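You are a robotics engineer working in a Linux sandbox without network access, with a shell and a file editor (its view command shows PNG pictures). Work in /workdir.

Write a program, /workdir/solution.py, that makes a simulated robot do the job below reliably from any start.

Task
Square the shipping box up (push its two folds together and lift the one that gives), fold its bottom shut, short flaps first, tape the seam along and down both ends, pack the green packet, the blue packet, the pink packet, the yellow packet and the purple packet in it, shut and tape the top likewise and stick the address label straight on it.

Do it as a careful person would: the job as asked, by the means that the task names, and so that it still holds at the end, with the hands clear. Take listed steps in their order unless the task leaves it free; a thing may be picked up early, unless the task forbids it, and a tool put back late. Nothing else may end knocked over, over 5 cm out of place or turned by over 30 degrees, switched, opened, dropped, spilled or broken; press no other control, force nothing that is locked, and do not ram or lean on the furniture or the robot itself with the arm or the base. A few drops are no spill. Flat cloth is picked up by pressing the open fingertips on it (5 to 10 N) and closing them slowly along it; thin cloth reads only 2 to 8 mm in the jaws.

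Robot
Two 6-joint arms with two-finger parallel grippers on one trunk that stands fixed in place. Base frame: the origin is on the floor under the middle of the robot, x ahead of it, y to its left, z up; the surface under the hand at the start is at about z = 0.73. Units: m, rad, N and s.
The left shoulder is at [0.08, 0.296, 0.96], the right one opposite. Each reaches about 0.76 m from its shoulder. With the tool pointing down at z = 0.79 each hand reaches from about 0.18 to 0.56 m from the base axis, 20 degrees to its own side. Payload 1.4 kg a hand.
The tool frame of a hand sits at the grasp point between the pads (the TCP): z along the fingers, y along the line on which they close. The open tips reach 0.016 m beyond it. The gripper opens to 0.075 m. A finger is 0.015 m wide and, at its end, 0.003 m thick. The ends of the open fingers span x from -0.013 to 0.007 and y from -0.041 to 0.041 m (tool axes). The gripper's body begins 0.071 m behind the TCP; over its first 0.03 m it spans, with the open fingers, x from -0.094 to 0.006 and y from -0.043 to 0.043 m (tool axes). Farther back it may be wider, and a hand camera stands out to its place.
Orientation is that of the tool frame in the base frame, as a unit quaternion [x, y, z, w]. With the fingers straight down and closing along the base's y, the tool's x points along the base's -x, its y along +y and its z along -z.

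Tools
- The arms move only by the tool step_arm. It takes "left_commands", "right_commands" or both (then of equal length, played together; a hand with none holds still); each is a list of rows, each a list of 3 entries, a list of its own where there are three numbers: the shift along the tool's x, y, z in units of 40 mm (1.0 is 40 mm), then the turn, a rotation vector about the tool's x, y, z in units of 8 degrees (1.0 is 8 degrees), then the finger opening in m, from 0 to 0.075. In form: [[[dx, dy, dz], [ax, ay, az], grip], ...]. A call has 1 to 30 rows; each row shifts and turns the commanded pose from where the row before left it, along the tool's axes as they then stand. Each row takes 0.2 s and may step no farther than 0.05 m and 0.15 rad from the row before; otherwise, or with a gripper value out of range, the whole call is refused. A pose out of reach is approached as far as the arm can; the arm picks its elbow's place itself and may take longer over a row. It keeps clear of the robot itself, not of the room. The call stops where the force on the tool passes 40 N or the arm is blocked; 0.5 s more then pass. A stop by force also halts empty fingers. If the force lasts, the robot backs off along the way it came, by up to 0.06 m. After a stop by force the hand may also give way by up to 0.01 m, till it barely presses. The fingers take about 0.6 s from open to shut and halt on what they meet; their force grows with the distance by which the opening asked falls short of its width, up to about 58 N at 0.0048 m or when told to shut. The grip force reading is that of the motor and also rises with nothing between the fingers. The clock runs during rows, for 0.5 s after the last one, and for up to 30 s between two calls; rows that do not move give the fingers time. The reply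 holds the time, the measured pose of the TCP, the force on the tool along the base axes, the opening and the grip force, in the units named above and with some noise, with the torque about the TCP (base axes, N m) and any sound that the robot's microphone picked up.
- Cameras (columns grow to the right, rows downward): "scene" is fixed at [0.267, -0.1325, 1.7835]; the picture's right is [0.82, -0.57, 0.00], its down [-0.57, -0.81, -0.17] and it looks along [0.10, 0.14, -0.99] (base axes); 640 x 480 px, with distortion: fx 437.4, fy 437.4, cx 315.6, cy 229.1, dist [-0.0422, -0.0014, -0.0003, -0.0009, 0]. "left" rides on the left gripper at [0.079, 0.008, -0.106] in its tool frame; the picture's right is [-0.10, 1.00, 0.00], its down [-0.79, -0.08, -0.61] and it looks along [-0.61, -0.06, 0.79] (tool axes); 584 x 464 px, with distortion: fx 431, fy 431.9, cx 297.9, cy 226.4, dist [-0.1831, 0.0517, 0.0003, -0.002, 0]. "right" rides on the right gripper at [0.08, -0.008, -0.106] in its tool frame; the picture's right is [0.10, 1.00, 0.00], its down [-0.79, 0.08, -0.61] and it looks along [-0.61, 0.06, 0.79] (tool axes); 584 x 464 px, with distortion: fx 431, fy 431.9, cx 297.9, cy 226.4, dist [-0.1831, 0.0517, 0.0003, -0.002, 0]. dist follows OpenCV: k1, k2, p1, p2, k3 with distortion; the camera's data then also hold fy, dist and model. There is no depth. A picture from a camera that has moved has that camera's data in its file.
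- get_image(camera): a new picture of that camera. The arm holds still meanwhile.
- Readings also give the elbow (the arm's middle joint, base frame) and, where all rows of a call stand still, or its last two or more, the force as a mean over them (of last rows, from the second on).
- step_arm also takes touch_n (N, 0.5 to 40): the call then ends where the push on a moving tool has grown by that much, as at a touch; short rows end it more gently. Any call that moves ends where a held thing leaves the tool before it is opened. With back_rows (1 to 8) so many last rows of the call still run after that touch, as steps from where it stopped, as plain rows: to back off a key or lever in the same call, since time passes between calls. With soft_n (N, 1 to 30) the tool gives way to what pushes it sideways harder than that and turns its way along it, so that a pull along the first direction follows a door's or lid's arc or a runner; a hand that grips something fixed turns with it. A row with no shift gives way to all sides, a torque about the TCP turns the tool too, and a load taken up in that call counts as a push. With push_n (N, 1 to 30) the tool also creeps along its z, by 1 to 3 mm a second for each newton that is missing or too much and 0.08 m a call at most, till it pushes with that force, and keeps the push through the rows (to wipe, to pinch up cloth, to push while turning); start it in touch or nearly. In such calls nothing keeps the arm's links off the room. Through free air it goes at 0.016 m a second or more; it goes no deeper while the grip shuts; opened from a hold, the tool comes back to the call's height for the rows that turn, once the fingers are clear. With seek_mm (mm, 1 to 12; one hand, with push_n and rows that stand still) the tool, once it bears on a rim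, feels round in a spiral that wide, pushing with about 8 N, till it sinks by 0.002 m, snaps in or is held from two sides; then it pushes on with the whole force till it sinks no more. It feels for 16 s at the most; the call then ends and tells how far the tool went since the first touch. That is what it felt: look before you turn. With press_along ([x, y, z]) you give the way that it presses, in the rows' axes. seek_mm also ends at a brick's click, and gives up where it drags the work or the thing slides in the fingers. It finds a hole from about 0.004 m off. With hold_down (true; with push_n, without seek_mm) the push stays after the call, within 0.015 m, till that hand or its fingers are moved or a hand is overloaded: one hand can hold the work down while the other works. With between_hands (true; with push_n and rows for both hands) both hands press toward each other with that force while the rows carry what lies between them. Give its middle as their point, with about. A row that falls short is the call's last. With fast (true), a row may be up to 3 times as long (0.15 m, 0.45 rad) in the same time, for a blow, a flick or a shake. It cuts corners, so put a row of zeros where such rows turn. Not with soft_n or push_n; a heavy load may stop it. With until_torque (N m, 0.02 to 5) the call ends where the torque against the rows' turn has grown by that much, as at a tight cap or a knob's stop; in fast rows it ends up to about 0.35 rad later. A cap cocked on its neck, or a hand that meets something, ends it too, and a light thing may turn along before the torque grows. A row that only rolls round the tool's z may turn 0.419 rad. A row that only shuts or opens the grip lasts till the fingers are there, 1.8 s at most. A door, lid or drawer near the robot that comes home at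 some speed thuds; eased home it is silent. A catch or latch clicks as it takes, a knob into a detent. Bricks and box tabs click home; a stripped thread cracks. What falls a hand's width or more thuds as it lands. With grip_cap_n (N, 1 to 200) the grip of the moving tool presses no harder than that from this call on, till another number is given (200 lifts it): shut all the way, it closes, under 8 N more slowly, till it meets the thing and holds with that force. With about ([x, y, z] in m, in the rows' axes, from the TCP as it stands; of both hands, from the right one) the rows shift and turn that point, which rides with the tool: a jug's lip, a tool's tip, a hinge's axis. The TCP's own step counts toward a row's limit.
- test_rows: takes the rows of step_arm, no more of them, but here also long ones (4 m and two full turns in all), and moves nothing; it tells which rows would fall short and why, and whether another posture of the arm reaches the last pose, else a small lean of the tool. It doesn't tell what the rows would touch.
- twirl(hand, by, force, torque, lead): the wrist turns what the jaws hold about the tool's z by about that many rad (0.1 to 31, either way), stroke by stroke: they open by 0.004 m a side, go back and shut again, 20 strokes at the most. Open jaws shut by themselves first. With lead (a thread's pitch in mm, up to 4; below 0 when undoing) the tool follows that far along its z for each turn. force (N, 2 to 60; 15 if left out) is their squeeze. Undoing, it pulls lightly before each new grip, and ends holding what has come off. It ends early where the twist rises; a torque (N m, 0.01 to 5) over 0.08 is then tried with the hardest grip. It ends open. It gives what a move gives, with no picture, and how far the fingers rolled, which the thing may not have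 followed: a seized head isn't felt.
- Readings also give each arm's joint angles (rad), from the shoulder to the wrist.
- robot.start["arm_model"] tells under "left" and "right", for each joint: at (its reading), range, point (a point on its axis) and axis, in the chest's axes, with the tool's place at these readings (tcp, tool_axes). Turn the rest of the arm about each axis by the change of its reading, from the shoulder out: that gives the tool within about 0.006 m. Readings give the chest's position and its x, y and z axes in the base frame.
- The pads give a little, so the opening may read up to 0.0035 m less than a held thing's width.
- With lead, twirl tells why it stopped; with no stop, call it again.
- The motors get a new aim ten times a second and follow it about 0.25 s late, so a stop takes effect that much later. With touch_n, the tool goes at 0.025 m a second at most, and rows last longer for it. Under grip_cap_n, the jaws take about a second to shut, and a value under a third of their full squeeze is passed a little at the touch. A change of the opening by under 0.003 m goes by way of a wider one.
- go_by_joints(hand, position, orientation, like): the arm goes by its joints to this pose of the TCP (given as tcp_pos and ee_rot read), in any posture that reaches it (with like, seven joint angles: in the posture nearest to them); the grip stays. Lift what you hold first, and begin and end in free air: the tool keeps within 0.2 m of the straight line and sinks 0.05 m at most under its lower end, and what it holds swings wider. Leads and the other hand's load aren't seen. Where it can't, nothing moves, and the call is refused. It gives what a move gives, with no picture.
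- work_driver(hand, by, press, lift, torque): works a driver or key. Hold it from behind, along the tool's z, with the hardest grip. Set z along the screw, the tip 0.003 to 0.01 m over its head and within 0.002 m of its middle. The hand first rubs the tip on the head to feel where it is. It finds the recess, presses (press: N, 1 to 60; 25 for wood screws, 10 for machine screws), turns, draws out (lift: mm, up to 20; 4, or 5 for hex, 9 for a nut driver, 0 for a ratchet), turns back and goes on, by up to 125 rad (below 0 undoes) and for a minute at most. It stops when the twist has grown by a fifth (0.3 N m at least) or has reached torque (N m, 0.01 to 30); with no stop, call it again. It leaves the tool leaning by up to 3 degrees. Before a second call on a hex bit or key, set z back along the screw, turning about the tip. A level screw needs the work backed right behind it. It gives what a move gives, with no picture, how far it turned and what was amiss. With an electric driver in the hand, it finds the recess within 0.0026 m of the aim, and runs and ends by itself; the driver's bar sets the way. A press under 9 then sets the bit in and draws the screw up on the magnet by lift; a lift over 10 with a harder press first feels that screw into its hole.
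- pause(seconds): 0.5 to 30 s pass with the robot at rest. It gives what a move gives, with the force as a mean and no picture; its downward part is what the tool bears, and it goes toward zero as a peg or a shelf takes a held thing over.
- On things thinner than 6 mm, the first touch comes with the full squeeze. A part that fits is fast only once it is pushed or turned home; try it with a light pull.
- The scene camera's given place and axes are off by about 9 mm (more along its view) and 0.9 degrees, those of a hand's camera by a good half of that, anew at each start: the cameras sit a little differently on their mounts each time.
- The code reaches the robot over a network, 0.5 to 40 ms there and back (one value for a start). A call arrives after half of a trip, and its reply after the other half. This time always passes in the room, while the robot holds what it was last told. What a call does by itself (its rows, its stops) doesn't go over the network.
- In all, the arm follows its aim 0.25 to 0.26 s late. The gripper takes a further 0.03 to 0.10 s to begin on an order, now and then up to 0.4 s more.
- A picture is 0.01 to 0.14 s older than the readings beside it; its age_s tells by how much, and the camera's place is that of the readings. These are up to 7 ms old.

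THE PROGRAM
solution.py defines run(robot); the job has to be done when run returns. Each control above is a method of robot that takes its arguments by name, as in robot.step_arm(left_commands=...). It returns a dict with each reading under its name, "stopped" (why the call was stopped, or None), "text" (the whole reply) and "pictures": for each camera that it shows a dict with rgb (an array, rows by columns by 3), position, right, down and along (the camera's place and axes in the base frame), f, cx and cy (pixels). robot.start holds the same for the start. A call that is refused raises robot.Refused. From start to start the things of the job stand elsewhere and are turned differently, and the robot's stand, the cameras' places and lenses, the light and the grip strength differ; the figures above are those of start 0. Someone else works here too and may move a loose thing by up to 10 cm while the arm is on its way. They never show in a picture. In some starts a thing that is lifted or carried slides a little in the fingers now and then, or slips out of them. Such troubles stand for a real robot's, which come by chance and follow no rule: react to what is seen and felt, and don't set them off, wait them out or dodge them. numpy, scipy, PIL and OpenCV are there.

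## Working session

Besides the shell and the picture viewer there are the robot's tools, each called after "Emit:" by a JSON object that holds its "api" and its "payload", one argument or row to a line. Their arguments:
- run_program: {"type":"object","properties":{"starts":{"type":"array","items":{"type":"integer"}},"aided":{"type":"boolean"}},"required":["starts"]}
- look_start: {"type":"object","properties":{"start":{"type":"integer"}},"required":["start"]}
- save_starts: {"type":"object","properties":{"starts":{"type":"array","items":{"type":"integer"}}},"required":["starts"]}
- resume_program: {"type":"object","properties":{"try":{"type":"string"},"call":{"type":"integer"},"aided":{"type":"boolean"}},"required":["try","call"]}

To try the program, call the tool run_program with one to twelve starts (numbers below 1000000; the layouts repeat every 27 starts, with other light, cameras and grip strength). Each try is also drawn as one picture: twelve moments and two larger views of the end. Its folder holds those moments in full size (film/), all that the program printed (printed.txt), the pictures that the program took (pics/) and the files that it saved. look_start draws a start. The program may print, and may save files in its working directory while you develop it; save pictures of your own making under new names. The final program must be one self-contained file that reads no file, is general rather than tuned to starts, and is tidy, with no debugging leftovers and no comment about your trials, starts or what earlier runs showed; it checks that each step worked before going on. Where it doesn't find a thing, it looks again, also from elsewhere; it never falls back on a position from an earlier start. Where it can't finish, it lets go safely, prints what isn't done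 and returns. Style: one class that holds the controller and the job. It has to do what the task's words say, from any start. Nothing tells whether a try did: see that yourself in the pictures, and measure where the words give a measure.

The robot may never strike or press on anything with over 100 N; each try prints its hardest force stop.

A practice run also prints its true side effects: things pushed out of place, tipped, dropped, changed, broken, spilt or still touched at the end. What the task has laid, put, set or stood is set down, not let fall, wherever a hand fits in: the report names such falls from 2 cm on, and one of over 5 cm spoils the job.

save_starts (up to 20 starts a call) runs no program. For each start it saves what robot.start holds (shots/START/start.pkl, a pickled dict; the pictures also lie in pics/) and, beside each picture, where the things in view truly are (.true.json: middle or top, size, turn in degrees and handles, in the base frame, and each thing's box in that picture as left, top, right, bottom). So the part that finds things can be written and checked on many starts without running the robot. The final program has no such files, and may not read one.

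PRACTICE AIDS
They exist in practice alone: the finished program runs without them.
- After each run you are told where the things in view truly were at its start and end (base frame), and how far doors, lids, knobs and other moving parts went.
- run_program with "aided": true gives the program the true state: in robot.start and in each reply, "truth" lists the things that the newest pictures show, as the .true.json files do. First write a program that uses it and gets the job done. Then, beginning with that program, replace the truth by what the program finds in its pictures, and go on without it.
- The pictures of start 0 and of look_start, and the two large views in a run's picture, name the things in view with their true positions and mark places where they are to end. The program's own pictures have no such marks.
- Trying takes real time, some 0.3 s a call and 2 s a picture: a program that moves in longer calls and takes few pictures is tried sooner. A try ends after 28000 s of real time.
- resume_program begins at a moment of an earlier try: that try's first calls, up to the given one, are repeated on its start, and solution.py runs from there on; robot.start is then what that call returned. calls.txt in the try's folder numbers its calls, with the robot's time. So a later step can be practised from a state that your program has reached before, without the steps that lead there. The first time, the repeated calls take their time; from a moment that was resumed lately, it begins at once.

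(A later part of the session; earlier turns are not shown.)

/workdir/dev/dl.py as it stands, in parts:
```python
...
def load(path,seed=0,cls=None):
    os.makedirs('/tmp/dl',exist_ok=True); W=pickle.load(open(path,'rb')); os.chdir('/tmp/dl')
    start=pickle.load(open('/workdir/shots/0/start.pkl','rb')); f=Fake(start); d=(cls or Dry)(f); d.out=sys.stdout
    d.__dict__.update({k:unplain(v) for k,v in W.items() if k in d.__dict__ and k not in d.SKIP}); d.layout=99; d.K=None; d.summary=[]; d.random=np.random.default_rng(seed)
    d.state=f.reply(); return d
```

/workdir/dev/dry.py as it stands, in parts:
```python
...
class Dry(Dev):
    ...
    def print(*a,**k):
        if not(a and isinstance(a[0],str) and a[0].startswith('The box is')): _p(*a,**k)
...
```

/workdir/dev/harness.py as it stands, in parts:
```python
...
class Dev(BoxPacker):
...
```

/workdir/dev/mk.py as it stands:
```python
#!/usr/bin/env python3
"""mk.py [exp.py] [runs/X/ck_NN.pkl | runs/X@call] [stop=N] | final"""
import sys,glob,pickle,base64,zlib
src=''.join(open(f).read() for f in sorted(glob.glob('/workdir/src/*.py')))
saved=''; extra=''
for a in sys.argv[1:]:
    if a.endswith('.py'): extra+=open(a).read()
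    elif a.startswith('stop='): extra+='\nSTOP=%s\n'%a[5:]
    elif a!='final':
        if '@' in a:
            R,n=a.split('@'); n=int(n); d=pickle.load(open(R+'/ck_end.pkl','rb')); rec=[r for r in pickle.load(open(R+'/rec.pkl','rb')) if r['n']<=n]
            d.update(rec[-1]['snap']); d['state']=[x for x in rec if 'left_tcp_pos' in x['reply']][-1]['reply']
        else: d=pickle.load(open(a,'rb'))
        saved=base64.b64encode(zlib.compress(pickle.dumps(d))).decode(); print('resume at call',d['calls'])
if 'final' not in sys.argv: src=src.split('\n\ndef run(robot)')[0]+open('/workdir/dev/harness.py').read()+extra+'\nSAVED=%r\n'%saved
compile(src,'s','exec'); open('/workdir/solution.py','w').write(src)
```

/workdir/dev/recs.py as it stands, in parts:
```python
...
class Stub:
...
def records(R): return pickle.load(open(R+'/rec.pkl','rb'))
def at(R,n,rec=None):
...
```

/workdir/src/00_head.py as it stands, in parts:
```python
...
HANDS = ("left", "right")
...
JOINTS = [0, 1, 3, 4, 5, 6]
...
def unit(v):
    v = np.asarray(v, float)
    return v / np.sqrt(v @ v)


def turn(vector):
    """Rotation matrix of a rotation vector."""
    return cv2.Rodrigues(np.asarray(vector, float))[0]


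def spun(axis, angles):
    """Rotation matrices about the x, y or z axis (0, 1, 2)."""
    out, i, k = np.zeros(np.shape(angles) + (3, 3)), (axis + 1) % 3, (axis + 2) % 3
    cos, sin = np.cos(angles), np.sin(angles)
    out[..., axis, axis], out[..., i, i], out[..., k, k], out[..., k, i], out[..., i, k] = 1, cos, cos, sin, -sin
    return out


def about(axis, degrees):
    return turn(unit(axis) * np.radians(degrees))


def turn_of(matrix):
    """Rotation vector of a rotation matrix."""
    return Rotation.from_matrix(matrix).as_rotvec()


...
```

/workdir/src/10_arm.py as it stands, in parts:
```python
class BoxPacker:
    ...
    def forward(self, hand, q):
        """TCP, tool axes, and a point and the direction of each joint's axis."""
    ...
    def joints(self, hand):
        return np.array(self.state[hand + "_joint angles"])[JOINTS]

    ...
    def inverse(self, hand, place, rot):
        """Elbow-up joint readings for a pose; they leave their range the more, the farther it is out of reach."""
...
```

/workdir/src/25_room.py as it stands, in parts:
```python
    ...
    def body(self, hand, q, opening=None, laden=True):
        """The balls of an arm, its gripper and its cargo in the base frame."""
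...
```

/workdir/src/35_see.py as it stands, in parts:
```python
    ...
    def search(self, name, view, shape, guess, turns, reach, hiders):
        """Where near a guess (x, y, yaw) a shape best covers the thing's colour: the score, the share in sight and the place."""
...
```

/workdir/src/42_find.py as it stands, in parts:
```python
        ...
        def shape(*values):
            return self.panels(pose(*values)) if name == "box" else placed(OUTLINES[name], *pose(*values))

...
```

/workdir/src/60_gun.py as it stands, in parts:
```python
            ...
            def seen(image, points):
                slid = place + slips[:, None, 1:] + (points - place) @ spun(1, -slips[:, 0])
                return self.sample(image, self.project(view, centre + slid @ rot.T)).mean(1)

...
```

```bash
cd /workdir; grep -h -E "APPROACH fold_long" runs/057_start{17,13,20,2,22,10,1}/log.txt | cut -c1-100; grep -c "other arm" runs/05[4-7]*/log.txt | grep -v ":0"; cat > /tmp/t5.py <<'E'
exec(open('/workdir/dev/recs.py').read())
def segd(a,b,c,e):
    s=np.linspace(0,1,41)[:,None]; return cdist(a+(b-a)*s,c+(e-c)*s).min()
def poly(d,h,q):
    tcp,R,P,S=d.forward(h,q); return [P[1],P[2],P[3],P[4],tcp]
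for R in sorted(glob.glob('/workdir/runs/05[67]_*')):
    try: rec=records(R)
    except Exception: continue
    d=at(R,100,rec); L=open(R+'/log.txt').read().split('\n'); ns={int(l.split()[0][1:]) for l in L if ' tape_seam ' in l and ' |l' in l}
    prev=None; best=None
    for r in rec:
        if r['n'] in ns and r['name']=='step_arm' and 'left_commands' in r['kw'] and prev:
            S=r['snap']; d.base=S['base']
            p,T=d.forward('left',prev['snap']['aim']['left'])[:2]; rows=[]
            off=d.offset; d.offset={h:np.zeros(6) for h in HANDS}; sag=d.sag; d.sag=lambda h,q:0*q
            for row in r['kw']['left_commands']:
                p=p+T@np.array(row[0])*0.04; T=T@turn(np.radians(np.array(row[1])*8)); ql=d.inverse('left',p,T)
                A,B=poly(d,'left',ql),poly(d,'right',S['aim']['right'])
                D=np.array([[segd(A[i],A[i+1],B[k],B[k+1]) for k in range(4)] for i in range(4)])
                bl,br=d.body('left',ql,0.022,False),d.body('right',S['aim']['right'],S['grip']['right'],False)
                G=cdist(bl[:,:3],br[:,:3])-bl[:,3:4]-br[:,3]; i,k=np.unravel_index(G.argmin(),G.shape)
                rows.append((G.min(),D.min(),np.unravel_index(D.argmin(),D.shape),i,k,len(bl),len(br)))
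            d.offset=off; d.sag=sag
            bad='other arm' in r['reply']['text'] or r['reply']['stopped']
            m=min(rows)
            if bad or m[0]<0.045: print(R[-11:],r['n'],'BAD' if bad else '   ','balls %.0f segs %.0f'%(m[0]*1000,min(x[1] for x in rows)*1000),m[2:],[round(x[0]*1000) for x in rows] if bad else '',r['reply']['text'].split('\n')[-1][-90:] if bad else '')
        if r['name']=='step_arm': prev=r
E
python3 /tmp/t5.py 2>&1 | sed 's/np.int64//g' | cut -c1-260
```

```text
#123 APPROACH fold_long box right 0.83 [ 0.08 54.   45.84 70.04 19.76] left 0.77 [107.45 -11.32  58.
#355 APPROACH fold_long box right 0.72 [ 0.08 53.04 42.   60.64 24.77] left 0.78 [117.43 -24.14  69.
#473 APPROACH fold_long box right 0.78 [ 0.08 54.   42.95 85.27 11.88] left 0.77 [125.7  -29.22  65.
#491 APPROACH fold_long box right 0.35 [ 0.04 54.   47.55 73.32 15.62] left 0.63 [ 43.12 -14.24  40.
#509 APPROACH fold_long box right 0.36 [ 0.04 54.   45.92 55.   11.95] left 0.61 [155.41  31.33  66.
#125 APPROACH fold_long box right 0.77 [ 0.08 54.   42.58 64.57 21.96] left 0.79 [137.45 -40.    46.
#300 APPROACH fold_long box right 0.38 [ 0.04 53.61 42.   66.41 16.75] left 0.78 [120.   -32.24  48.
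#124 APPROACH fold_long box right 0.70 [ 0.08 54.   42.   64.17 15.06] left 0.79 [87.81  7.47 54.43 
#177 APPROACH fold_long box right 0.79 [ 0.08 53.99 43.62 67.75 12.58] left 0.79 [127.83 -32.38  54.
#132 APPROACH fold_long box right 0.85 [ 0.08 54.   47.94 56.23 19.07] left 0.77 [110.99 -15.59  53.
#376 APPROACH fold_long box right 0.63 [ 0.07 49.47 42.   65.88 10.  ] left 0.79 [126.1  -37.31  66.
#123 APPROACH fold_long box right 0.84 [ 0.07 54.   46.88 67.71 22.55] left 0.77 [ 84.06  11.31  69.
#212 APPROACH fold_long box right 0.74 [ 0.08 50.63 42.   60.1  11.77] left 0.80 [ 70.75  25.96  48.
#355 APPROACH fold_long box right 0.81 [ 0.08 53.93 44.06 65.4  23.05] left 0.78 [137.09 -39.92  54.
#373 APPROACH fold_long box right 0.43 [ 0.04 54.   48.51 81.06 15.74] left 0.62 [ 32.93  -7.03  44.
#391 APPROACH fold_long box right 0.43 [ 0.04 54.   45.15 60.04 21.7 ] left 0.64 [ 96.39  14.48  41.
#129 APPROACH fold_long box right 0.79 [ 0.08 54.   43.31 65.33 19.43] left 0.78 [122.81 -29.1   59.
#281 APPROACH fold_long box right 0.81 [ 0.08 54.   43.96 77.21 25.  ] left 0.78 [123.69 -30.63  58.
#299 APPROACH fold_long box right 0.48 [ 0.04 54.   58.69 57.73 16.45] left 0.49 [ 38.99 -14.86  52.
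#318 APPROACH fold_long box right 0.44 [ 0.04 53.97 47.1  68.02 17.95] left 0.57 [164.52 -40.    48.
runs/056_start20/log.txt:7
runs/057_start17/log.txt:4
/056_start0 177     balls 41 segs 95 (((3), (1)), (5), (165), 174, 174)  
/056_start0 178     balls 41 segs 97 (((3), (1)), (1), (165), 174, 174)  
/056_start0 179     balls 42 segs 105 (((3), (1)), (1), (164), 174, 174)  
/056_start0 180     balls 38 segs 97 (((3), (1)), (1), (165), 174, 174)  
/056_start0 181     balls 30 segs 89 (((3), (1)), (5), (166), 174, 174)  
/056_start0 357     balls 34 segs 89 (((3), (1)), (1), (163), 174, 174)  
/056_start0 358     balls 27 segs 81 (((3), (1)), (1), (165), 174, 174)  
/056_start0 359     balls 30 segs 85 (((3), (1)), (1), (165), 174, 174)  
/056_start0 360     balls 27 segs 86 (((3), (1)), (1), (164), 174, 174)  
/056_start0 361     balls 32 segs 91 (((3), (1)), (0), (164), 174, 174)  
/056_start0 362     balls 32 segs 89 (((3), (1)), (5), (166), 174, 174)  
056_start10 151     balls 40 segs 97 (((3), (1)), (1), (165), 174, 174)  
056_start10 152     balls 43 segs 104 (((3), (1)), (3), (164), 174, 174)  
056_start10 154     balls 41 segs 101 (((3), (1)), (1), (165), 174, 174)  
056_start10 155     balls 39 segs 98 (((3), (1)), (1), (166), 174, 174)  
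056_start13 264     balls 40 segs 97 (((3), (1)), (1), (166), 174, 174)  
056_start13 265     balls 40 segs 98 (((3), (1)), (1), (166), 174, 174)  
056_start13 266     balls 45 segs 107 (((3), (1)), (1), (165), 174, 174)  
056_start13 267     balls 40 segs 100 (((3), (1)), (5), (166), 174, 174)  
056_start13 268     balls 27 segs 86 (((3), (1)), (1), (167), 174, 174)  
056_start17 156     balls 44 segs 103 (((3), (1)), (1), (165), 174, 174)  
056_start17 157     balls 36 segs 95 (((3), (1)), (5), (166), 174, 174)  
056_start20 161     balls 13 segs 64 (((3), (1)), (6), (164), 174, 174)  
056_start20 162     balls 19 segs 71 (((3), (1)), (5), (166), 174, 174)  
056_start20 163     balls 8 segs 62 (((3), (1)), (7), (165), 174, 174)  
056_start20 164     balls 8 segs 65 (((3), (1)), (4), (165), 174, 174)  
056_start20 165     balls 10 segs 67 (((3), (1)), (2), (165), 174, 174)  
056_start20 166 BAD balls 5 segs 62 (((3), (1)), (5), (167), 174, 174) [17, 16, 14, 9, 5] heard: rip
056_start20 198     balls 12 segs 64 (((3), (1)), (6), (164), 174, 174)  
056_start20 199     balls 20 segs 72 (((3), (1)), (5), (166), 174, 174)  
056_start20 200     balls 7 segs 62 (((3), (1)), (6), (165), 174, 174)  
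056_start20 201     balls 7 segs 64 (((3), (1)), (4), (165), 174, 174)  
056_start20 202     balls 10 segs 67 (((3), (1)), (2), (165), 174, 174)  
056_start20 203 BAD balls 5 segs 61 (((3), (1)), (5), (167), 174, 174) [17, 16, 14, 8, 5] heard: rip
056_start20 235     balls 15 segs 67 (((3), (1)), (6), (164), 174, 174)  
056_start20 236     balls 23 segs 74 (((3), (1)), (5), (166), 174, 174)  
056_start20 237     balls 11 segs 65 (((3), (1)), (7), (165), 174, 174)  
056_start20 238     balls 10 segs 68 (((3), (1)), (5), (165), 174, 174)  
056_start20 239     balls 13 segs 70 (((3), (1)), (2), (165), 174, 174)  
056_start20 240 BAD balls 9 segs 66 (((3), (1)), (5), (167), 174, 174) [20, 19, 18, 12, 9] chest axes: [[1.0, 0.0, 0.0002], [0.0, 1.0, 0.0001], [-0.0002, -0.0001, 1.0]]
056_start20 284     balls 19 segs 73 (((3), (1)), (4), (164), 174, 174)  
056_start20 285     balls 21 segs 74 (((3), (1)), (5), (166), 174, 174)  
056_start20 286     balls 11 segs 65 (((3), (1)), (5), (166), 174, 174)  
056_start20 287     balls 8 segs 67 (((3), (1)), (0), (165), 174, 174)  
056_start20 288     balls 9 segs 64 (((3), (1)), (1), (166), 174, 174)  
056_start20 289 BAD balls 3 segs 61 (((3), (1)), (5), (167), 174, 174) [20, 14, 12, 7, 3] heard: rip
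056_start20 320     balls 18 segs 73 (((3), (1)), (4), (164), 174, 174)  
056_start20 321     balls 30 segs 80 (((3), (1)), (5), (166), 174, 174)  
056_start20 322     balls 14 segs 67 (((3), (1)), (4), (165), 174, 174)  
056_start20 323     balls 12 segs 68 (((3), (1)), (5), (165), 174, 174)  
056_start20 324     balls 13 segs 69 (((3), (1)), (2), (165), 174, 174)  
056_start20 325 BAD balls 8 segs 64 (((3), (1)), (5), (167), 174, 174) [21, 19, 14, 8] heard: rip
056_start20 357     balls 16 segs 69 (((3), (1)), (5), (165), 174, 174)  
056_start20 358     balls 21 segs 73 (((3), (1)), (5), (166), 174, 174)  
056_start20 359     balls 8 segs 63 (((3), (1)), (5), (166), 174, 174)  
056_start20 360     balls 9 segs 65 (((3), (1)), (5), (165), 174, 174)  
056_start20 361     balls 9 segs 65 (((3), (1)), (2), (165), 174, 174)  
056_start20 362 BAD balls 2 segs 60 (((3), (1)), (5), (167), 174, 174) [19, 15, 10, 5, 2] heard: rip
056_start22 150     balls 43 segs 99 (((3), (1)), (1), (166), 174, 174)  
056_start22 151     balls 44 segs 100 (((3), (1)), (1), (166), 174, 174)  
056_start22 154     balls 38 segs 95 (((3), (1)), (5), (167), 174, 174)  
/056_start3 211     balls 44 segs 103 (((3), (1)), (5), (166), 174, 174)  
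/056_start3 443     balls 34 segs 88 (((3), (1)), (0), (163), 174, 174)  
/056_start3 444     balls 27 segs 80 (((3), (1)), (5), (165), 174, 174)  
/056_start3 445     balls 28 segs 84 (((3), (1)), (1), (165), 174, 174)  
/056_start3 446     balls 26 segs 84 (((3), (1)), (5), (164), 174, 174)  
/056_start3 447     balls 29 segs 89 (((3), (1)), (2), (164), 174, 174)  
/056_start3 448     balls 29 segs 86 (((3), (1)), (5), (166), 174, 174)  
/056_start5 153     balls 42 segs 100 (((3), (1)), (0), (165), 174, 174)  
/056_start5 154     balls 43 segs 105 (((3), (1)), (1), (165), 174, 174)  
/056_start5 155     balls 45 segs 104 (((3), (1)), (1), (165), 174, 174)  
/056_start5 156     balls 38 segs 95 (((3), (1)), (4), (166), 174, 174)  
/056_start5 188     balls 42 segs 100 (((3), (1)), (0), (165), 174, 174)  
/056_start5 189     balls 43 segs 105 (((3), (1)), (1), (165), 174, 174)  
/056_start5 190     balls 42 segs 101 (((3), (1)), (1), (165), 174, 174)  
/056_start5 191     balls 38 segs 95 (((3), (1)), (5), (166), 174, 174)  
/056_start5 383     balls 40 segs 97 (((3), (1)), (5), (164), 174, 174)  
/056_start5 384     balls 29 segs 85 (((3), (1)), (5), (165), 174, 174)  
/056_start5 385     balls 31 segs 89 (((3), (1)), (1), (165), 174, 174)  
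/056_start5 386     balls 35 segs 94 (((3), (1)), (1), (165), 174, 174)  
/056_start5 387     balls 33 segs 94 (((3), (1)), (1), (165), 174, 174)  
/056_start5 388     balls 30 segs 87 (((3), (1)), (4), (166), 174, 174)  
/056_start5 418     balls 39 segs 96 (((3), (1)), (5), (164), 174, 174)  
/056_start5 419     balls 27 segs 83 (((3), (1)), (5), (165), 174, 174)  
/056_start5 420     balls 30 segs 87 (((3), (1)), (1), (165), 174, 174)  
/056_start5 421     balls 33 segs 93 (((3), (1)), (1), (165), 174, 174)  
/056_start5 422     balls 32 segs 92 (((3), (1)), (1), (165), 174, 174)  
/056_start5 423     balls 28 segs 85 (((3), (1)), (4), (166), 174, 174)  
/057_start1 195 BAD balls 57 segs 114 (((3), (1)), (7), (169), 174, 174) [73, 64, 59, 57, 57, 57, 59, 66] pped in row 8 (left hand): the arm was blocked; the commanded pose is now the measured one
/057_start1 228 BAD balls 58 segs 116 (((3), (1)), (7), (169), 174, 174) [73, 67, 62, 59, 58, 58, 60, 66] pped in row 8 (left hand): the arm was blocked; the commanded pose is now the measured one
/057_start1 266 BAD balls 53 segs 110 (((3), (1)), (7), (169), 174, 174) [72, 60, 56, 53, 53, 53, 56, 63] pped in row 8 (left hand): the arm was blocked; the commanded pose is now the measured one
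057_start10 237 BAD balls 27 segs 80 (((3), (1)), (5), (164), 174, 174) [50, 52, 45, 38, 33, 28, 27, 29] pped in row 8 (left hand): the arm was blocked; the commanded pose is now the measured one
057_start10 267 BAD balls 27 segs 81 (((3), (1)), (2), (163), 174, 174) [58, 54, 47, 40, 34, 27, 28, 29] pped in row 8 (left hand): the arm was blocked; the commanded pose is now the measured one
057_start10 304 BAD balls 31 segs 83 (((3), (1)), (5), (164), 174, 174) [56, 53, 46, 40, 36, 33, 31, 32] pped in row 8 (left hand): the arm was blocked; the commanded pose is now the measured one
057_start10 333 BAD balls 35 segs 89 (((3), (1)), (1), (164), 174, 174) [63, 60, 53, 48, 42, 37, 35, 36] pped in row 8 (left hand): the arm was blocked; the commanded pose is now the measured one
057_start13 150     balls 41 segs 96 (((3), (1)), (1), (165), 174, 174)  
057_start13 151     balls 41 segs 102 (((3), (1)), (1), (165), 174, 174)  
057_start13 152     balls 37 segs 96 (((3), (1)), (1), (165), 174, 174)  
057_start13 153     balls 31 segs 88 (((3), (1)), (4), (166), 174, 174)  
057_start13 156     balls 31 segs 88 (((3), (1)), (4), (166), 174, 174)  
057_start13 323     balls 15 segs 71 (((3), (1)), (5), (165), 174, 174)  
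057_start13 324     balls 7 segs 64 (((3), (1)), (1), (166), 174, 174)  
057_start13 325     balls 13 segs 71 (((3), (1)), (2), (166), 174, 174)  
057_start13 326     balls 12 segs 72 (((3), (1)), (3), (165), 174, 174)  
057_start13 327     balls 19 segs 76 (((3), (1)), (0), (166), 174, 174)  
057_start13 328     balls 18 segs 74 (((3), (1)), (7), (166), 174, 174)  
057_start13 331     balls 19 segs 74 (((3), (1)), (2), (167), 174, 174)  
057_start17 152     balls 38 segs 97 (((3), (1)), (5), (166), 174, 174)  
057_start17 155     balls 38 segs 97 (((3), (1)), (5), (166), 174, 174)  
057_start17 378 BAD balls 26 segs 79 (((3), (1)), (0), (163), 174, 174) [31, 28, 26, 26, 26, 26, 29, 35] chest axes: [[1.0, 0.0, 0.0001], [0.0, 1.0, 0.0], [-0.0001, 0.0, 1.0]]
057_start17 405 BAD balls 25 segs 78 (((3), (1)), (0), (163), 174, 174) [30, 27, 25, 25, 26, 26, 29, 35] chest axes: [[1.0, 0.0, 0.0001], [0.0, 1.0, 0.0], [-0.0001, 0.0, 1.0]]
057_start17 432 BAD balls 23 segs 77 (((3), (1)), (4), (163), 174, 174) [30, 26, 23, 23, 24, 24, 27, 32] chest axes: [[1.0, 0.0, 0.0001], [0.0, 1.0, 0.0], [-0.0001, 0.0, 1.0]]
057_start17 459 BAD balls 26 segs 79 (((3), (1)), (0), (163), 174, 174) [31, 28, 26, 26, 26, 27, 29, 35] chest axes: [[1.0, 0.0, 0.0001], [0.0, 1.0, 0.0], [-0.0001, 0.0, 1.0]]
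/057_start2 399     balls 36 segs 93 (((3), (1)), (1), (164), 174, 174)  
/057_start2 400     balls 28 segs 85 (((3), (1)), (1), (165), 174, 174)  
/057_start2 401     balls 32 segs 90 (((3), (1)), (0), (165), 174, 174)  
/057_start2 402     balls 32 segs 92 (((3), (1)), (1), (165), 174, 174)  
/057_start2 403     balls 35 segs 94 (((3), (1)), (0), (165), 174, 174)  
/057_start2 404     balls 34 segs 90 (((3), (1)), (5), (166), 174, 174)  
/057_start2 407     balls 35 segs 90 (((3), (1)), (6), (166), 174, 174)  
057_start20 148     balls 36 segs 92 (((3), (1)), (5), (166), 174, 174)  
057_start20 149     balls 35 segs 91 (((3), (1)), (5), (166), 174, 174)  
057_start20 150     balls 37 segs 96 (((3), (1)), (1), (166), 174, 174)  
057_start20 151     balls 37 segs 96 (((3), (1)), (5), (166), 174, 174)  
057_start20 152     balls 29 segs 86 (((3), (1)), (5), (167), 174, 174)  
057_start20 155     balls 29 segs 86 (((3), (1)), (5), (167), 174, 174)  
057_start20 163 BAD balls 168 segs 269 (((3), (3)), (3), (112), 174, 174) [201, 197, 192, 188, 185, 181, 178, 175, 172, 170, 168] at 40 N (the readings are from after the stop); the commanded pose is now the measured one
057_start20 202     balls 38 segs 96 (((3), (1)), (5), (165), 174, 174)  
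057_start20 203     balls 27 segs 82 (((3), (1)), (5), (166), 174, 174)  
057_start20 204     balls 24 segs 81 (((3), (1)), (5), (166), 174, 174)  
057_start20 205     balls 25 segs 84 (((3), (1)), (1), (166), 174, 174)  
057_start20 206     balls 25 segs 84 (((3), (1)), (5), (166), 174, 174)  
057_start20 207     balls 17 segs 75 (((3), (2)), (5), (167), 174, 174)  
057_start20 210     balls 17 segs 75 (((3), (2)), (5), (167), 174, 174)  
057_start22 150     balls 44 segs 106 (((3), (1)), (1), (165), 174, 174)  
057_start22 151     balls 44 segs 104 (((3), (1)), (5), (165), 174, 174)  
057_start22 152     balls 41 segs 98 (((3), (1)), (5), (166), 174, 174)  
057_start22 155     balls 41 segs 98 (((3), (1)), (5), (166), 174, 174)  
```

```bash
cd /workdir; cat > /tmp/t5.py <<'E'
exec(open('/workdir/dev/recs.py').read())
out=[]
for R in sorted(glob.glob('/workdir/runs/05[67]_*')):
    try: rec=records(R)
    except Exception: continue
    d=at(R,100,rec); L=open(R+'/log.txt').read().split('\n'); ns={int(l.split()[0][1:]) for l in L if (' tape_seam ' in l or ' travel ' in l) and ' |l' in l}
    prev=None
    for r in rec:
        if r['n'] in ns and r['name']=='step_arm' and 'left_commands' in r['kw'] and prev and r['snap']['holding']['left']=='gun' and not prev['snap']['adrift']:
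            S=r['snap']; d.base=S['base']
            p,T=d.forward('left',prev['snap']['aim']['left'])[:2]
            d.offset={h:np.zeros(6) for h in HANDS}; d.sag=lambda h,q:0*q
            txt=r['reply']['text']; bad=99
            if 'other arm' in txt:
                import re; bad=int(re.search(r'row (\d+): the arm would meet',txt).group(1))-1
            for j,row in enumerate(r['kw']['left_commands']):
                p=p+T@np.array(row[0])*0.04; T=T@turn(np.radians(np.array(row[1])*8)); ql=d.inverse('left',p,T)
                if j>bad: break
                res=[]
                for qr in (S['aim']['right'],np.array(prev['reply']['right_joint angles'])[JOINTS]):
                    bl,br=d.body('left',ql,0.022,False),d.body('right',qr,S['grip']['right'],False)
                    G=cdist(bl[:,:3],br[:,:3])-bl[:,3:4]-br[:,3]; i,k=np.unravel_index(G.argmin(),G.shape); res+=[G.min()*1000,int(i),int(k)]
                out.append((R[-11:],r['n'],j,j==bad,*res,ql,S['aim']['right'],np.array(prev['reply']['right_joint angles'])[JOINTS]))
        if r['name']=='step_arm': prev=r
pickle.dump(out,open('/tmp/meet.pkl','wb'))
f=lambda o:print('%s #%d row %d %s aim %.0f (%d,%d) meas %.0f (%d,%d)'%o[:10])
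for o in out:
    if o[3]: f(o)
print('ok, least by measured'); seen=set()
for o in sorted([o for o in out if not o[3]],key=lambda o:o[7]):
    if (o[0],o[9]) not in seen and len(seen)<14: seen.add((o[0],o[9])); f(o)
E
python3 /tmp/t5.py 2>&1 | cut -c1-160; grep -h "other arm" runs/056_start20/log.txt | cut -c1-330 | head -3
```

```text
056_start20 #166 row 3 True aim 9 (5,167) meas 24 (13,167)
056_start20 #203 row 2 True aim 14 (5,167) meas 28 (21,167)
056_start20 #240 row 3 True aim 12 (5,167) meas 28 (13,167)
056_start20 #289 row 3 True aim 7 (5,167) meas 22 (13,167)
056_start20 #325 row 3 True aim 8 (5,167) meas 22 (13,167)
056_start20 #362 row 2 True aim 10 (5,167) meas 22 (21,167)
057_start17 #378 row 1 True aim 28 (0,163) meas 28 (1,164)
057_start17 #405 row 0 True aim 30 (3,162) meas 28 (2,163)
057_start17 #432 row 0 True aim 30 (3,162) meas 26 (2,163)
057_start17 #459 row 0 True aim 31 (3,162) meas 28 (2,163)
ok, least by measured
056_start20 #287 row 10 False aim 9 (0,165) meas 3 (5,166)
056_start20 #201 row 7 False aim 9 (3,164) meas 8 (4,165)
057_start13 #326 row 2 False aim 12 (3,165) meas 11 (5,166)
057_start13 #324 row 6 False aim 9 (2,166) meas 13 (1,167)
057_start13 #326 row 8 False aim 23 (3,165) meas 15 (3,165)
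056_start20 #354 row 10 False aim 20 (1,164) meas 17 (4,164)
057_start13 #323 row 0 False aim 31 (3,164) meas 23 (3,164)
056_start20 #289 row 2 False aim 12 (4,166) meas 24 (21,167)
057_start20 #205 row 10 False aim 29 (1,166) meas 24 (1,167)
057_start20 #205 row 9 False aim 30 (1,166) meas 25 (5,166)
/056_start3 #446 row 10 False aim 29 (2,164) meas 27 (1,165)
057_start20 #210 row 0 False aim 17 (5,167) meas 27 (5,168)
057_start10 #267 row 5 False aim 27 (2,163) meas 27 (5,164)
/056_start5 #421 row 10 False aim 34 (1,165) meas 28 (1,165)
#166   tape_seam 398.4 |l [0.284 0.016 1.128] e[-17. -11.  -0.] 1.3d F[-5.  6. -3.] g21.7/52  left hand out of reach, approached as far as the arm can: row 4 (row 4: the arm would meet the other arm; short by 0.007 m and 0.0 rad) heard: rip
#203   tape_seam 482.9 |l [0.281 0.01  1.126] e[-20. -16.  -0.] 0.9d F[-7.  9. -3.] g21.9/52  left hand out of reach, approached as far as the arm can: row 3 (row 3: the arm would meet the other arm; short by 0.004 m and 0.0 rad) heard: rip
#240   tape_seam 567.9 |l [0.285 0.018 1.129] e[-14. -11.   1.] 1.0d F[-5.  6. -4.] g21.9/52  left hand out of reach, approached as far as the arm can: row 4 (row 4: the arm would meet the other arm; short by 0.003 m and 0.0 rad)
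```

```bash
cd /workdir; cat > dev/x3.py <<'E'
import re
def main(d):
    r=d.robot.r; rng=np.random.default_rng(1); out=[]
    def go(h,q):
        p,R=d.forward(h,np.array(q))[:2]
        d.state=r.go_by_joints(hand=h,position=p.tolist(),orientation=Rotation.from_matrix(R).as_quat().tolist(),like=list(np.insert(q,2,0)))
        return np.array(q)
    ql=go('left',[0.55,-0.5,2.0,0.1,1.75,0.06])
    for qr in ([0.696,0.75,1.145,0.576,1.037,-0.527],[0.6,0.55,1.3,0.9,1.3,0.3],[0.75,0.3,1.6,0.6,0.9,-1.0]):
        qr=go('right',qr); p0,R0=d.forward('left',ql)[:2]; tcp,Rr,P,S=d.forward('right',qr); poly=np.array([P[1],P[2],P[3],P[4],tcp])
        for k in range(170):
            s=rng.uniform(0.7,3.5); i=int(s); goal=poly[i]+(poly[i+1]-poly[i])*(s-i)+rng.normal(0,0.025,3)
            R=turn(rng.normal(0,0.3,3))@about(Z,-25)@R0
            way=unit(unit(goal-p0)+rng.normal(0,0.35,3)); goal=goal-R@[-0.02,0,-rng.choice([0,0,0.1])]; a=goal-way*0.17
            rows=[[(R0.T@(a-p0)/0.04).tolist(),(np.degrees(turn_of(R0.T@R))/8).tolist(),0.02 if k%2 else 0.075]]
            rows+=[[(R.T@way*0.005/0.04).tolist(),[0,0,0],rows[0][2]]]*29
            try: t=r.test_rows(left_commands=rows)['text']
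            except r.Refused as e: t='REFUSED '+str(e)
            if len(out)<3: print(t[:600])
            out.append((qr,d.joints('right'),a,way,R,rows[0][2],t))
    pickle.dump((out,d.base),open('meet.pkl','wb'))
E
python3 dev/mk.py dev/x3.py
```

```text
(no output)
```

Emit:
{"api": "run_program", "payload": {
  "starts": [0],
  "aided": true
}}

```text
start 0: the program ran to its end; ended at 12 s after 514 calls; force stops 0; side effects: none; picture: runs/058_start0/film.png
truly, at the start (base frame, m): shipping box middle [0.424, 0.229, 0.732], turned -87.0 degrees; green packet middle [0.629, 0.3, 0.746], turned 128.0 degrees; shipping box inside top [0.38, 0.227, 0.818], turned -87.0 degrees; blue packet middle [0.65, 0.19, 0.745], turned -1.0 degrees; pink packet middle [0.623, 0.09, 0.742], turned -56.0 degrees; yellow packet middle [0.648, -0.028, 0.744], turned 73.0 degrees; purple packet middle [0.332, -0.142, 0.742], turned -152.0 degrees; address label middle [0.465, -0.124, 0.805], turned -85.0 degrees; shipping box left bottom flap middle [0.333, 0.26, 0.739], turned to 0.0 degrees (shut 90.0, open 0.0); red rag middle [0.505, -0.588, 0.747]; shipping box front bottom flap middle [0.331, 0.224, 0.732], turned to 0.0 degrees (shut 90.0, open 0.0); shipping box left wall middle [0.423, 0.264, 0.739], turned to 2.0 degrees (shut 90.0, open 0.0); shipping box back bottom flap middle [0.339, 0.055, 0.742], turned to 0.0 degrees (shut 90.0, open 0.0); shipping box left top flap middle [0.512, 0.269, 0.739], turned to 0.0 degrees (shut 90.0, open 0.0); shipping box front top flap middle [0.518, 0.234, 0.732], turned to 0.0 degrees (shut 90.0, open 0.0); shipping box back wall middle [0.433, 0.059, 0.742], turned to 178.0 degrees (shut 90.0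, open 0.0)
truly, at the end (base frame, m): shipping box middle [0.424, 0.229, 0.732], turned -87.0 degrees; green packet middle [0.629, 0.3, 0.746], turned 128.0 degrees; shipping box inside top [0.38, 0.227, 0.818], turned -87.0 degrees; blue packet middle [0.65, 0.19, 0.745], turned -1.0 degrees; pink packet middle [0.623, 0.09, 0.742], turned -56.0 degrees; yellow packet middle [0.648, -0.028, 0.744], turned 73.0 degrees; purple packet middle [0.332, -0.142, 0.742], turned -152.0 degrees; address label middle [0.465, -0.124, 0.805], turned -85.0 degrees; shipping box back bottom flap middle [0.339, 0.055, 0.742], turned to 0.0 degrees (shut 90.0, open 0.0); shipping box back wall middle [0.433, 0.059, 0.742], turned to 178.0 degrees (shut 90.0, open 0.0); shipping box front bottom flap middle [0.331, 0.224, 0.732], turned to 0.0 degrees (shut 90.0, open 0.0); shipping box back top flap middle [0.527, 0.064, 0.742], turned to 0.0 degrees (shut 90.0, open 0.0); shipping box left bottom flap middle [0.333, 0.26, 0.739], turned to 0.0 degrees (shut 90.0, open 0.0); shipping box left wall middle [0.423, 0.264, 0.739], turned to 2.0 degrees (shut 90.0, open 0.0); label feeder middle [0.491, -0.122, 0.767], turned -85.0 degrees; shipping box front top flap middle [0.518, 0.234, 0.732], turned to 0.0 degrees (shut 90.0, open 0.0)
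truly, parts that move: shipping box left bottom flap turns from 90 (shut) to 0 (open) degrees: 0 at the start, 0 to 0 on the way, 0 at the end; shipping box front bottom flap turns from 90 (shut) to 0 (open) degrees: 0 at the start, 0 to 0 on the way, 0 at the end; shipping box left wall turns from 90 (shut) to 0 (open) degrees: 2 at the start, 2 to 2 on the way, 2 at the end; shipping box back bottom flap turns from 90 (shut) to 0 (open) degrees: 0 at the start, 0 to 0 on the way, 0 at the end; shipping box left top flap turns from 90 (shut) to 0 (open) degrees: 0 at the start, 0 to 0 on the way, 0 at the end; shipping box front top flap turns from 90 (shut) to 0 (open) degrees: 0 at the start, 0 to 0 on the way, 0 at the end; shipping box back wall turns from 90 (shut) to 0 (open) degrees: 178 at the start, 178 to 178 on the way, 178 at the end; shipping box back top flap turns from 90 (shut) to 0 (open) degrees: 0 at the start, 0 to 0 on the way, 0 at the end
left hand would fall short: row 1, 2, 3, 4, 5, 6, 7, 8, 9, 10, 11, 12, 13, 14, 15, 16, 17, 18, 19, 20, 21, 22, 23, 24, 25, 26, 27, 28, 29, 30 (row 1: the arm would meet the other arm; short by 0.036 m and 0.209 rad; no clear posture reaches the last pose from here)
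left hand would fall short: row 6, 7, 8, 9, 10, 11, 12, 13, 14, 15, 16, 17, 18, 19, 20, 21, 22, 23, 24, 25, 26, 27, 28, 29, 30 (row 6: the arm would meet the other arm; short by 0.005 m and 0.0 rad; no clear posture reaches the last pose from here)
left hand would fall short: row 1, 2, 3, 4, 5, 6, 7, 8, 9, 10, 11, 12, 13, 14, 15, 16, 17, 18, 19, 20, 21, 22, 23, 24, 25, 26, 27, 28, 29, 30 (row 1: joint 4 at its end (1 is at the shoulder); short by 0.041 m and 0.157 rad; no clear posture reaches the last pose from here; it does with the tool turned by [0.14, -0.017, -0.227] rad about the base axes)
```

```bash
cd /workdir; cat > /tmp/t6.py <<'E'
exec(open('/workdir/dev/recs.py').read())
import re
out,base=pickle.load(open('/workdir/runs/058_start0/meet.pkl','rb'))
d=Dev(Stub()); d.base=base; d.sag=lambda h,q:0*q
D=[]
for qr,qm,a,way,R,g,t in out:
    m=re.search(r'\(row (\d+): the arm would meet the other',t)
    if m and int(m.group(1))>1:
        k=int(m.group(1))-1; D.append((qr,qm,d.inverse('left',a+way*0.005*(k-0.5),R),g))
print(len(D),'of',len(out), 'no meet',sum('short' not in o[-1] for o in out))
def segd(a,b,c,e):
    s=np.linspace(0,1,61)[:,None]; M=cdist(a+(b-a)*s,c+(e-c)*s); i,k=np.unravel_index(M.argmin(),M.shape); return M.min(),i/60,k/60
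def poly(h,q):
    tcp,R,P,S=d.forward(h,q); return [P[1],P[2],P[3],P[4],tcp]
rows=[]
for qr,qm,ql,g in D:
    A,B=poly('left',ql),poly('right',qr)
    s=min((*segd(A[i],A[i+1],B[k],B[k+1]),i,k) for i in range(4) for k in range(4))
    bl,br=d.body('left',ql,g,False),d.body('right',qr,0.075,False); G=cdist(bl[:,:3],br[:,:3])-bl[:,3:4]-br[:,3]
    rows.append((s[0]*1000,s[3]+s[1],s[4]+s[2],G.min()*1000,g))
rows=np.array(rows); pickle.dump((D,base),open('/tmp/meetD.pkl','wb'))
for lo in np.arange(0,4,0.25):
    r=rows[(rows[:,2]>=lo)&(rows[:,2]<lo+0.25+(lo>3.7))]
    if len(r): print('right s %.2f n=%d'%(lo,len(r)),'seg',np.percentile(r[:,0],[0,25,50,75,100]).round(0),'balls',np.percentile(r[:,3],[0,25,50,75,100]).round(0),'left s',np.percentile(r[:,1],[0,50,100]).round(2))
for g in (0.02,0.075): print(g,np.percentile(rows[rows[:,4]==g,0],[10,50,90]))
E
python3 /tmp/t6.py
```

```text
268 of 510 no meet 35
right s 0.25 n=1 seg [74. 74. 74. 74. 74.] balls [-3. -3. -3. -3. -3.] left s [4. 4. 4.]
right s 0.75 n=1 seg [75. 75. 75. 75. 75.] balls [10. 10. 10. 10. 10.] left s [4. 4. 4.]
right s 1.00 n=6 seg [ 71.  81.  86.  90. 106.] balls [ 1. 11. 16. 28. 33.] left s [4. 4. 4.]
right s 1.25 n=15 seg [ 42.  64.  75.  87. 117.] balls [-1. 11. 22. 28. 31.] left s [4. 4. 4.]
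right s 1.50 n=17 seg [ 51.  63.  66.  70. 100.] balls [-4. -0.  3.  5. 15.] left s [3.85 4.   4.  ]
right s 1.75 n=27 seg [ 57.  65.  71.  77. 141.] balls [-13.  -0.  10.  15.  26.] left s [3.77 4.   4.  ]
right s 2.00 n=58 seg [ 54.  69.  75.  89. 124.] balls [-26.  -5.   5.   9.  30.] left s [3.42 4.   4.  ]
right s 2.25 n=32 seg [ 54.  73.  84.  88. 109.] balls [-26.   2.  11.  15.  26.] left s [3.72 4.   4.  ]
right s 2.50 n=31 seg [ 34.  69.  78.  89. 134.] balls [-13.   2.  10.  16.  27.] left s [3.75 4.   4.  ]
right s 2.75 n=17 seg [ 59.  73.  91. 104. 157.] balls [-9.  4.  5.  8. 13.] left s [3.58 4.   4.  ]
right s 3.00 n=39 seg [ 38.  59.  68. 100. 156.] balls [-12.  -3.   1.   5.  11.] left s [3.67 4.   4.  ]
right s 3.25 n=22 seg [ 11.  42.  56. 100. 126.] balls [-23. -11.  -2.   3.   9.] left s [3.72 4.   4.  ]
right s 3.50 n=2 seg [18. 30. 43. 55. 67.] balls [-21. -21. -21. -20. -20.] left s [3.53 3.77 4.  ]
0.02 [ 52.987  75.202 106.702]
0.075 [ 56.774  74.374 106.372]
```

```bash
cd /workdir; cat > /tmp/t7.py <<'E'
exec(open('/workdir/dev/recs.py').read())
D,base=pickle.load(open('/tmp/meetD.pkl','rb'))
d=Dev(Stub()); d.base=base; d.sag=lambda h,q:0*q
rows=[]
for qr,qm,ql,g in D:
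    bl,br=d.body('left',ql,0.075,False),d.body('right',qr,0.075,False); G=cdist(bl[:,:3],br[:,:3])-bl[:,3:4]-br[:,3]; i,k=np.unravel_index(G.argmin(),G.shape)
    rows.append((G.min()*1000,i,k,g))
rows=np.array(rows)
for k in sorted(set(rows[:,2])):
    r=rows[rows[:,2]==k]
    if k>=157: print(int(k),len(r),np.percentile(r[:,0],[0,25,50,75,100]).round(0))
r=rows[rows[:,2]<157]; print('hand',len(r),np.percentile(r[:,0],[0,25,50,75,100]).round(0))
M=pickle.load(open('/tmp/meet.pkl','rb')); res=[]
for o in M:
    if o[4]<45:
        v=[]
        for qr in o[11:13]:
            bl,br=d.body('left',o[10],0.075,False),d.body('right',qr,0.055,False); G=cdist(bl[:,:3],br[:,:3])-bl[:,3:4]-br[:,3]; v+=[G.min()*1000,G.argmin()%G.shape[1]]
        res.append((*o[:4],*v))
f=lambda o:print('%s #%d row %d %s aim %.0f (%d) meas %.0f (%d)'%o)
for o in res:
    if o[3]: f(o)
for col in (4,6):
  seen=set(); print()
  for o in sorted([o for o in res if not o[3]],key=lambda o:o[col]):
    if (o[0],o[col+1]) not in seen and len(seen)<7: seen.add((o[0],o[col+1])); f(o)
E
python3 /tmp/t7.py
```

```text
157 1 [-3. -3. -3. -3. -3.]
159 4 [ 7.  9.  9. 10. 10.]
160 1 [11. 11. 11. 11. 11.]
162 2 [10. 10. 10. 11. 11.]
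163 8 [-2.  1.  7. 26. 29.]
164 10 [-4. -3. -1. -0. 28.]
165 9 [-5. -3. -1.  0.  5.]
166 21 [-7.  4.  5.  9. 15.]
167 35 [-6. 10. 11. 13. 19.]
168 26 [-13.  -7.  -2.   2.  17.]
169 7 [ 3.  8. 13. 18. 22.]
171 13 [-6. -4.  1.  6. 12.]
172 38 [-26.  -1.   1.   5.  11.]
173 64 [-29. -12.   1.   8.  12.]
hand 29 [-27. -18.  -8.   4.   8.]
056_start20 #166 row 3 True aim 6 (167) meas 12 (168)
056_start20 #203 row 2 True aim 7 (167) meas 16 (168)
056_start20 #240 row 3 True aim 10 (167) meas 14 (168)
056_start20 #289 row 3 True aim 1 (167) meas 9 (168)
056_start20 #325 row 3 True aim 4 (167) meas 9 (168)
056_start20 #362 row 2 True aim 1 (167) meas 13 (168)
057_start17 #378 row 1 True aim 25 (169) meas 27 (164)
057_start17 #405 row 0 True aim 25 (169) meas 30 (162)
057_start17 #432 row 0 True aim 24 (169) meas 28 (162)
057_start17 #459 row 0 True aim 25 (169) meas 31 (162)

056_start20 #289 row 2 False aim 2 (167) meas 16 (168)
056_start20 #288 row 1 False aim 3 (166) meas 3 (167)
057_start13 #324 row 2 False aim 7 (166) meas 12 (167)
056_start20 #198 row 3 False aim 8 (165) meas 15 (166)
057_start13 #324 row 6 False aim 10 (165) meas 9 (167)
056_start20 #202 row 0 False aim 11 (164) meas 5 (167)
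056_start20 #232 row 25 False aim 15 (163) meas 15 (166)

056_start20 #288 row 0 False aim 4 (166) meas 1 (167)
056_start20 #287 row 9 False aim 8 (166) meas 2 (166)
057_start13 #324 row 5 False aim 12 (165) meas 8 (167)
056_start20 #354 row 10 False aim 19 (164) meas 9 (165)
057_start20 #210 row 0 False aim 20 (167) meas 11 (168)
056_start20 #195 row 29 False aim 15 (163) meas 13 (164)
057_start13 #326 row 4 False aim 20 (164) meas 13 (166)
```

```bash
cd /workdir; cat > /tmp/t7.py <<'E'
exec(open('/workdir/dev/recs.py').read())
D,base=pickle.load(open('/tmp/meetD.pkl','rb'))
d=Dev(Stub()); d.base=base; d.sag=lambda h,q:0*q
M=pickle.load(open('/tmp/meet.pkl','rb'))
rows=[]
for qr,ql,tag in [(a[0],a[2],'') for a in D]+[(o[11],o[10],o[0]) for o in M if o[3] and o[1] in(378,405,166)]:
    bl,br=d.body('left',ql,0.075,False),d.body('right',qr,0.075,False); G=cdist(bl[:,:3],br[:,:3])-bl[:,3:4]-br[:,3]; i,k=np.unravel_index(G.argmin(),G.shape)
    if k in(160,161,162,163,164,165,166,169,170):
        tcp,R,P,S=d.forward('right',qr); F=d.base[0]@spun(2,qr[0])@spun(1,qr[1]+qr[2])
        rows.append((*((bl[i,:3]-P[2])@F*1000).round(0),round(G.min()*1000),int(i),int(k),tag))
for r in sorted(rows,key=lambda r:r[2]): print('x %4.0f y %4.0f z %4.0f gap %3d  left %d right %d %s'%r)
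E
python3 /tmp/t7.py
```

```text
x   -7 y   58 z  -15 gap   3  left 6 right 169 
x  -27 y   80 z    5 gap  15  left 3 right 169 
x    9 y   60 z    8 gap  13  left 35 right 169 
x   -5 y   59 z   11 gap   3  left 7 right 169 
x  -19 y   83 z   14 gap  21  left 71 right 169 
x  -69 y   68 z   30 gap  25  left 3 right 169 057_start17
x   -5 y   55 z   35 gap  13  left 15 right 169 
x -105 y   21 z   39 gap  10  left 3 right 162 
x   22 y   23 z   40 gap  11  left 7 right 160 
x  -51 y   69 z   43 gap  25  left 3 right 169 057_start17
x  -17 y   65 z   46 gap  22  left 15 right 169 
x -107 y   11 z   59 gap  11  left 11 right 162 
x  -14 y   46 z   70 gap  26  left 7 right 163 
x  -54 y   66 z   72 gap  27  left 3 right 163 
x  -55 y   41 z   79 gap   1  left 51 right 163 
x  -58 y   53 z   91 gap  14  left 5 right 163 
x   -9 y   44 z   92 gap  29  left 7 right 163 
x  -30 y   21 z   93 gap  -2  left 13 right 163 
x  -66 y   37 z   95 gap   0  left 7 right 163 
x  -92 y   17 z  102 gap   1  left 55 right 163 
x  -42 y   34 z  108 gap   2  left 7 right 164 
x  -68 y   37 z  109 gap   0  left 6 right 164 
x  -43 y   34 z  116 gap  -2  left 14 right 164 
x  -81 y   32 z  117 gap  -1  left 2 right 164 
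x  -46 y   34 z  127 gap  -3  left 7 right 164 
x  -57 y   36 z  128 gap  -4  left 68 right 164 
x  -46 y   36 z  128 gap  -1  left 7 right 164 
x  -56 y   67 z  130 gap  28  left 5 right 164 
x  -94 y   13 z  135 gap  -1  left 3 right 164 
x  -76 y   31 z  135 gap  -3  left 3 right 164 
x  -64 y   34 z  143 gap  -1  left 5 right 165 
x  -97 y   -7 z  150 gap   0  left 18 right 165 
x  -88 y   23 z  150 gap  -1  left 2 right 165 
x  -94 y    6 z  152 gap  -3  left 3 right 165 
x  -41 y   32 z  157 gap  -2  left 21 right 165 
x  -43 y   31 z  162 gap  -5  left 6 right 165 
x  -98 y   18 z  178 gap   5  left 3 right 165 
x  -79 y   31 z  180 gap   0  left 0 right 165 
x  -61 y   33 z  181 gap  -3  left 3 right 165 
x  -45 y   51 z  190 gap  15  left 5 right 166 
x  -36 y   32 z  191 gap   2  left 6 right 166 
x  -66 y   41 z  197 gap   2  left 5 right 166 
x -104 y   16 z  197 gap   7  left 39 right 166 
x -100 y   19 z  199 gap   5  left 27 right 166 
x -103 y   14 z  200 gap   5  left 11 right 166 
x -110 y  -15 z  202 gap  12  left 24 right 166 
x  -97 y   27 z  203 gap   6  left 39 right 166 
x  -97 y   27 z  203 gap   6  left 39 right 166 
x  -86 y   34 z  205 gap   3  left 3 right 166 
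x  -73 y   43 z  209 gap   5  left 0 right 166 
x  -56 y   44 z  210 gap   4  left 1 right 166 
x  -52 y   41 z  212 gap   3  left 7 right 166 
x  -49 y   43 z  213 gap   5  left 3 right 166 
x  -47 y   48 z  214 gap  11  left 23 right 166 
x  -50 y   45 z  216 gap   7  left 35 right 166 
x  -72 y   28 z  217 gap  -7  left 140 right 166 
x  -81 y   38 z  218 gap   5  left 3 right 166 
x -105 y   15 z  218 gap   9  left 39 right 166 
x  -99 y   23 z  224 gap   9  left 3 right 166 
x  -76 y   41 z  224 gap   9  left 3 right 166 
```

```bash
cd /workdir; grep -E "SETBACK|STEP|APPROACH|PLACE" runs/057_start22/log.txt | sed -n '/STEP 7/,$p' | cut -c1-170 | sed -E 's/ +/ /g' | head -24; echo; grep -E "SETBACK|STEP|APPROACH" runs/057_start17/log.txt | sed -n '/STEP 5/,/STEP 10/p' | cut -c1-170 | sed -E 's/ +/ /g'; echo;  grep -E "SETBACK|STEP|APPROACH" runs/057_start2/log.txt | sed -n '/STEP 5/,/STEP 10/p' | cut -c1-170 | sed -E 's/ +/ /g'
```

```text
#244 STEP 7 packing the pink packet t=580 cpu=134
#245 PLACE pink left held 0 0.93 [ 1.375 4.07 -0.515 -0. 0.004 -2.117 37.415 -0.896 -0.002 -0.028]
#245 PLACE pink right held 0 0.53 [ 3.438 -7.281 1.106 -0.002 0.004 44.776 12.34 -1.651 0.015 -0.009]
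#245 PLACE pink left held 45 0.79 [ 8.222 1.84 0.094 -0. 0. 34.927 28.317 3.881 -0.001 -0.018]
#245 APPROACH grasp pink left 0.86 [44.56 0.14 -0.1 ]
#251 SETBACK a pose is out of the left arm's reach posture < move < grasp < fetch < pack
#253 SETBACK in recover a pose is out of the left arm's reach
#255 SETBACK in recover a pose is out of the left arm's reach
#257 SETBACK in recover a pose is out of the left arm's reach
#259 SETBACK in recover a pose is out of the left arm's reach
#261 SETBACK in recover a pose is out of the left arm's reach
#263 SETBACK in recover a pose is out of the left arm's reach
#265 SETBACK in recover a pose is out of the left arm's reach
#265 STEP 8 putting the gun back t=613 cpu=141
#266 APPROACH take_gun gun left 1.00 [20.]
#282 STEP 9 clearing the hands t=643 cpu=149

#190 STEP 5 packing the green packet t=472 cpu=117
#191 APPROACH steer box left 1.00 [ 0.01 11.7 ]
#202 APPROACH grasp green left 0.90 [31.83 -0.06 -0.13]
#218 STEP 6 packing the blue packet t=542 cpu=136
#219 APPROACH drag blue left 1.00 [ -0. -0. 83.77 -29.9 36.71 16.22]
#228 APPROACH drag blue left 1.00 [ -0. 0. 22.51 -75.74 29.94 11.63]
#237 APPROACH grasp blue right 0.85 [44.73 1.31 -0.6 ]
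#241 SETBACK a pose is out of the right arm's reach posture < move < grasp < fetch < pack
#246 APPROACH grasp blue right 0.85 [47.09 -1.2 -0.01]
#262 STEP 7 packing the pink packet t=647 cpu=167
#263 APPROACH grasp pink left 0.81 [47.54 9.36 0.54]
#269 SETBACK the fingers have missed the pink packet grasp < fetch < pack
#274 APPROACH grasp pink left 0.78 [45.12 16.01 -0.13]
#288 STEP 8 packing the yellow packet t=705 cpu=182
#289 APPROACH drag yellow left 0.99 [ -0. 0. -7.92 -29.14 53.45 44.07]
#293 SETBACK a pose is out of the left arm's reach posture < move < drag < choose_pick < pack
#298 APPROACH drag yellow left 1.00 [ 0. 0. -98.04 -27.8 45.27 24.85]
#307 APPROACH grasp yellow right 0.82 [29.56 -3.31 7.47]
#321 STEP 9 packing the purple packet t=786 cpu=209
#322 APPROACH grasp purple right 0.94 [18.86 1.19 0.01]
#336 STEP 10 sealing the top t=823 cpu=219

#199 STEP 5 packing the green packet t=480 cpu=106
#200 APPROACH steer box left 1.00 [ 0.01 10.06]
#211 APPROACH grasp green left 0.78 [-19.88 -8.44 11.68]
#227 STEP 6 packing the blue packet t=553 cpu=126
#228 APPROACH grasp blue left 0.86 [39.86 -3.11 -0.38]
#244 STEP 7 packing the pink packet t=598 cpu=138
#245 APPROACH drag pink right 0.95 [ 0.01 -0. 3.93 52.47 34.27 42.42]
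#254 APPROACH grasp pink right 0.78 [-14.36 -11.45 12. ]
#268 STEP 8 packing the yellow packet t=658 cpu=151
#269 APPROACH drag yellow left 1.00 [ 0. 0. 47.29 -58.3 59.13 30.13]
#278 APPROACH drag yellow left 1.00 [ 0. -0. 31.24 -56.32 57.93 36.2 ]
#287 APPROACH drag yellow left 1.00 [ -0. -0. 56.85 -61.85 54.57 8.08]
#296 APPROACH drag yellow left 1.00 [ 0. -0. 40.95 -63.09 55.91 40.89]
#302 SETBACK stopped in row 6 (left hand): the force on the tool passed its limit at 40 N (the readings are from after the stop); the commanded pose is now the measured o
#309 APPROACH drag yellow left 1.00 [ 0. -0. -98.28 -34.5 50.93 21.79]
#318 APPROACH grasp yellow left 0.80 [ 41.63 -14.13 -0.78]
#332 STEP 9 packing the purple packet t=811 cpu=201
#333 APPROACH drag purple left 1.00 [ 0. 0. 174.13 7.22 19.37 5.22]
#342 APPROACH grasp purple right 0.95 [8.45 5. 0.31]
#357 STEP 10 sealing the top t=875 cpu=217
```

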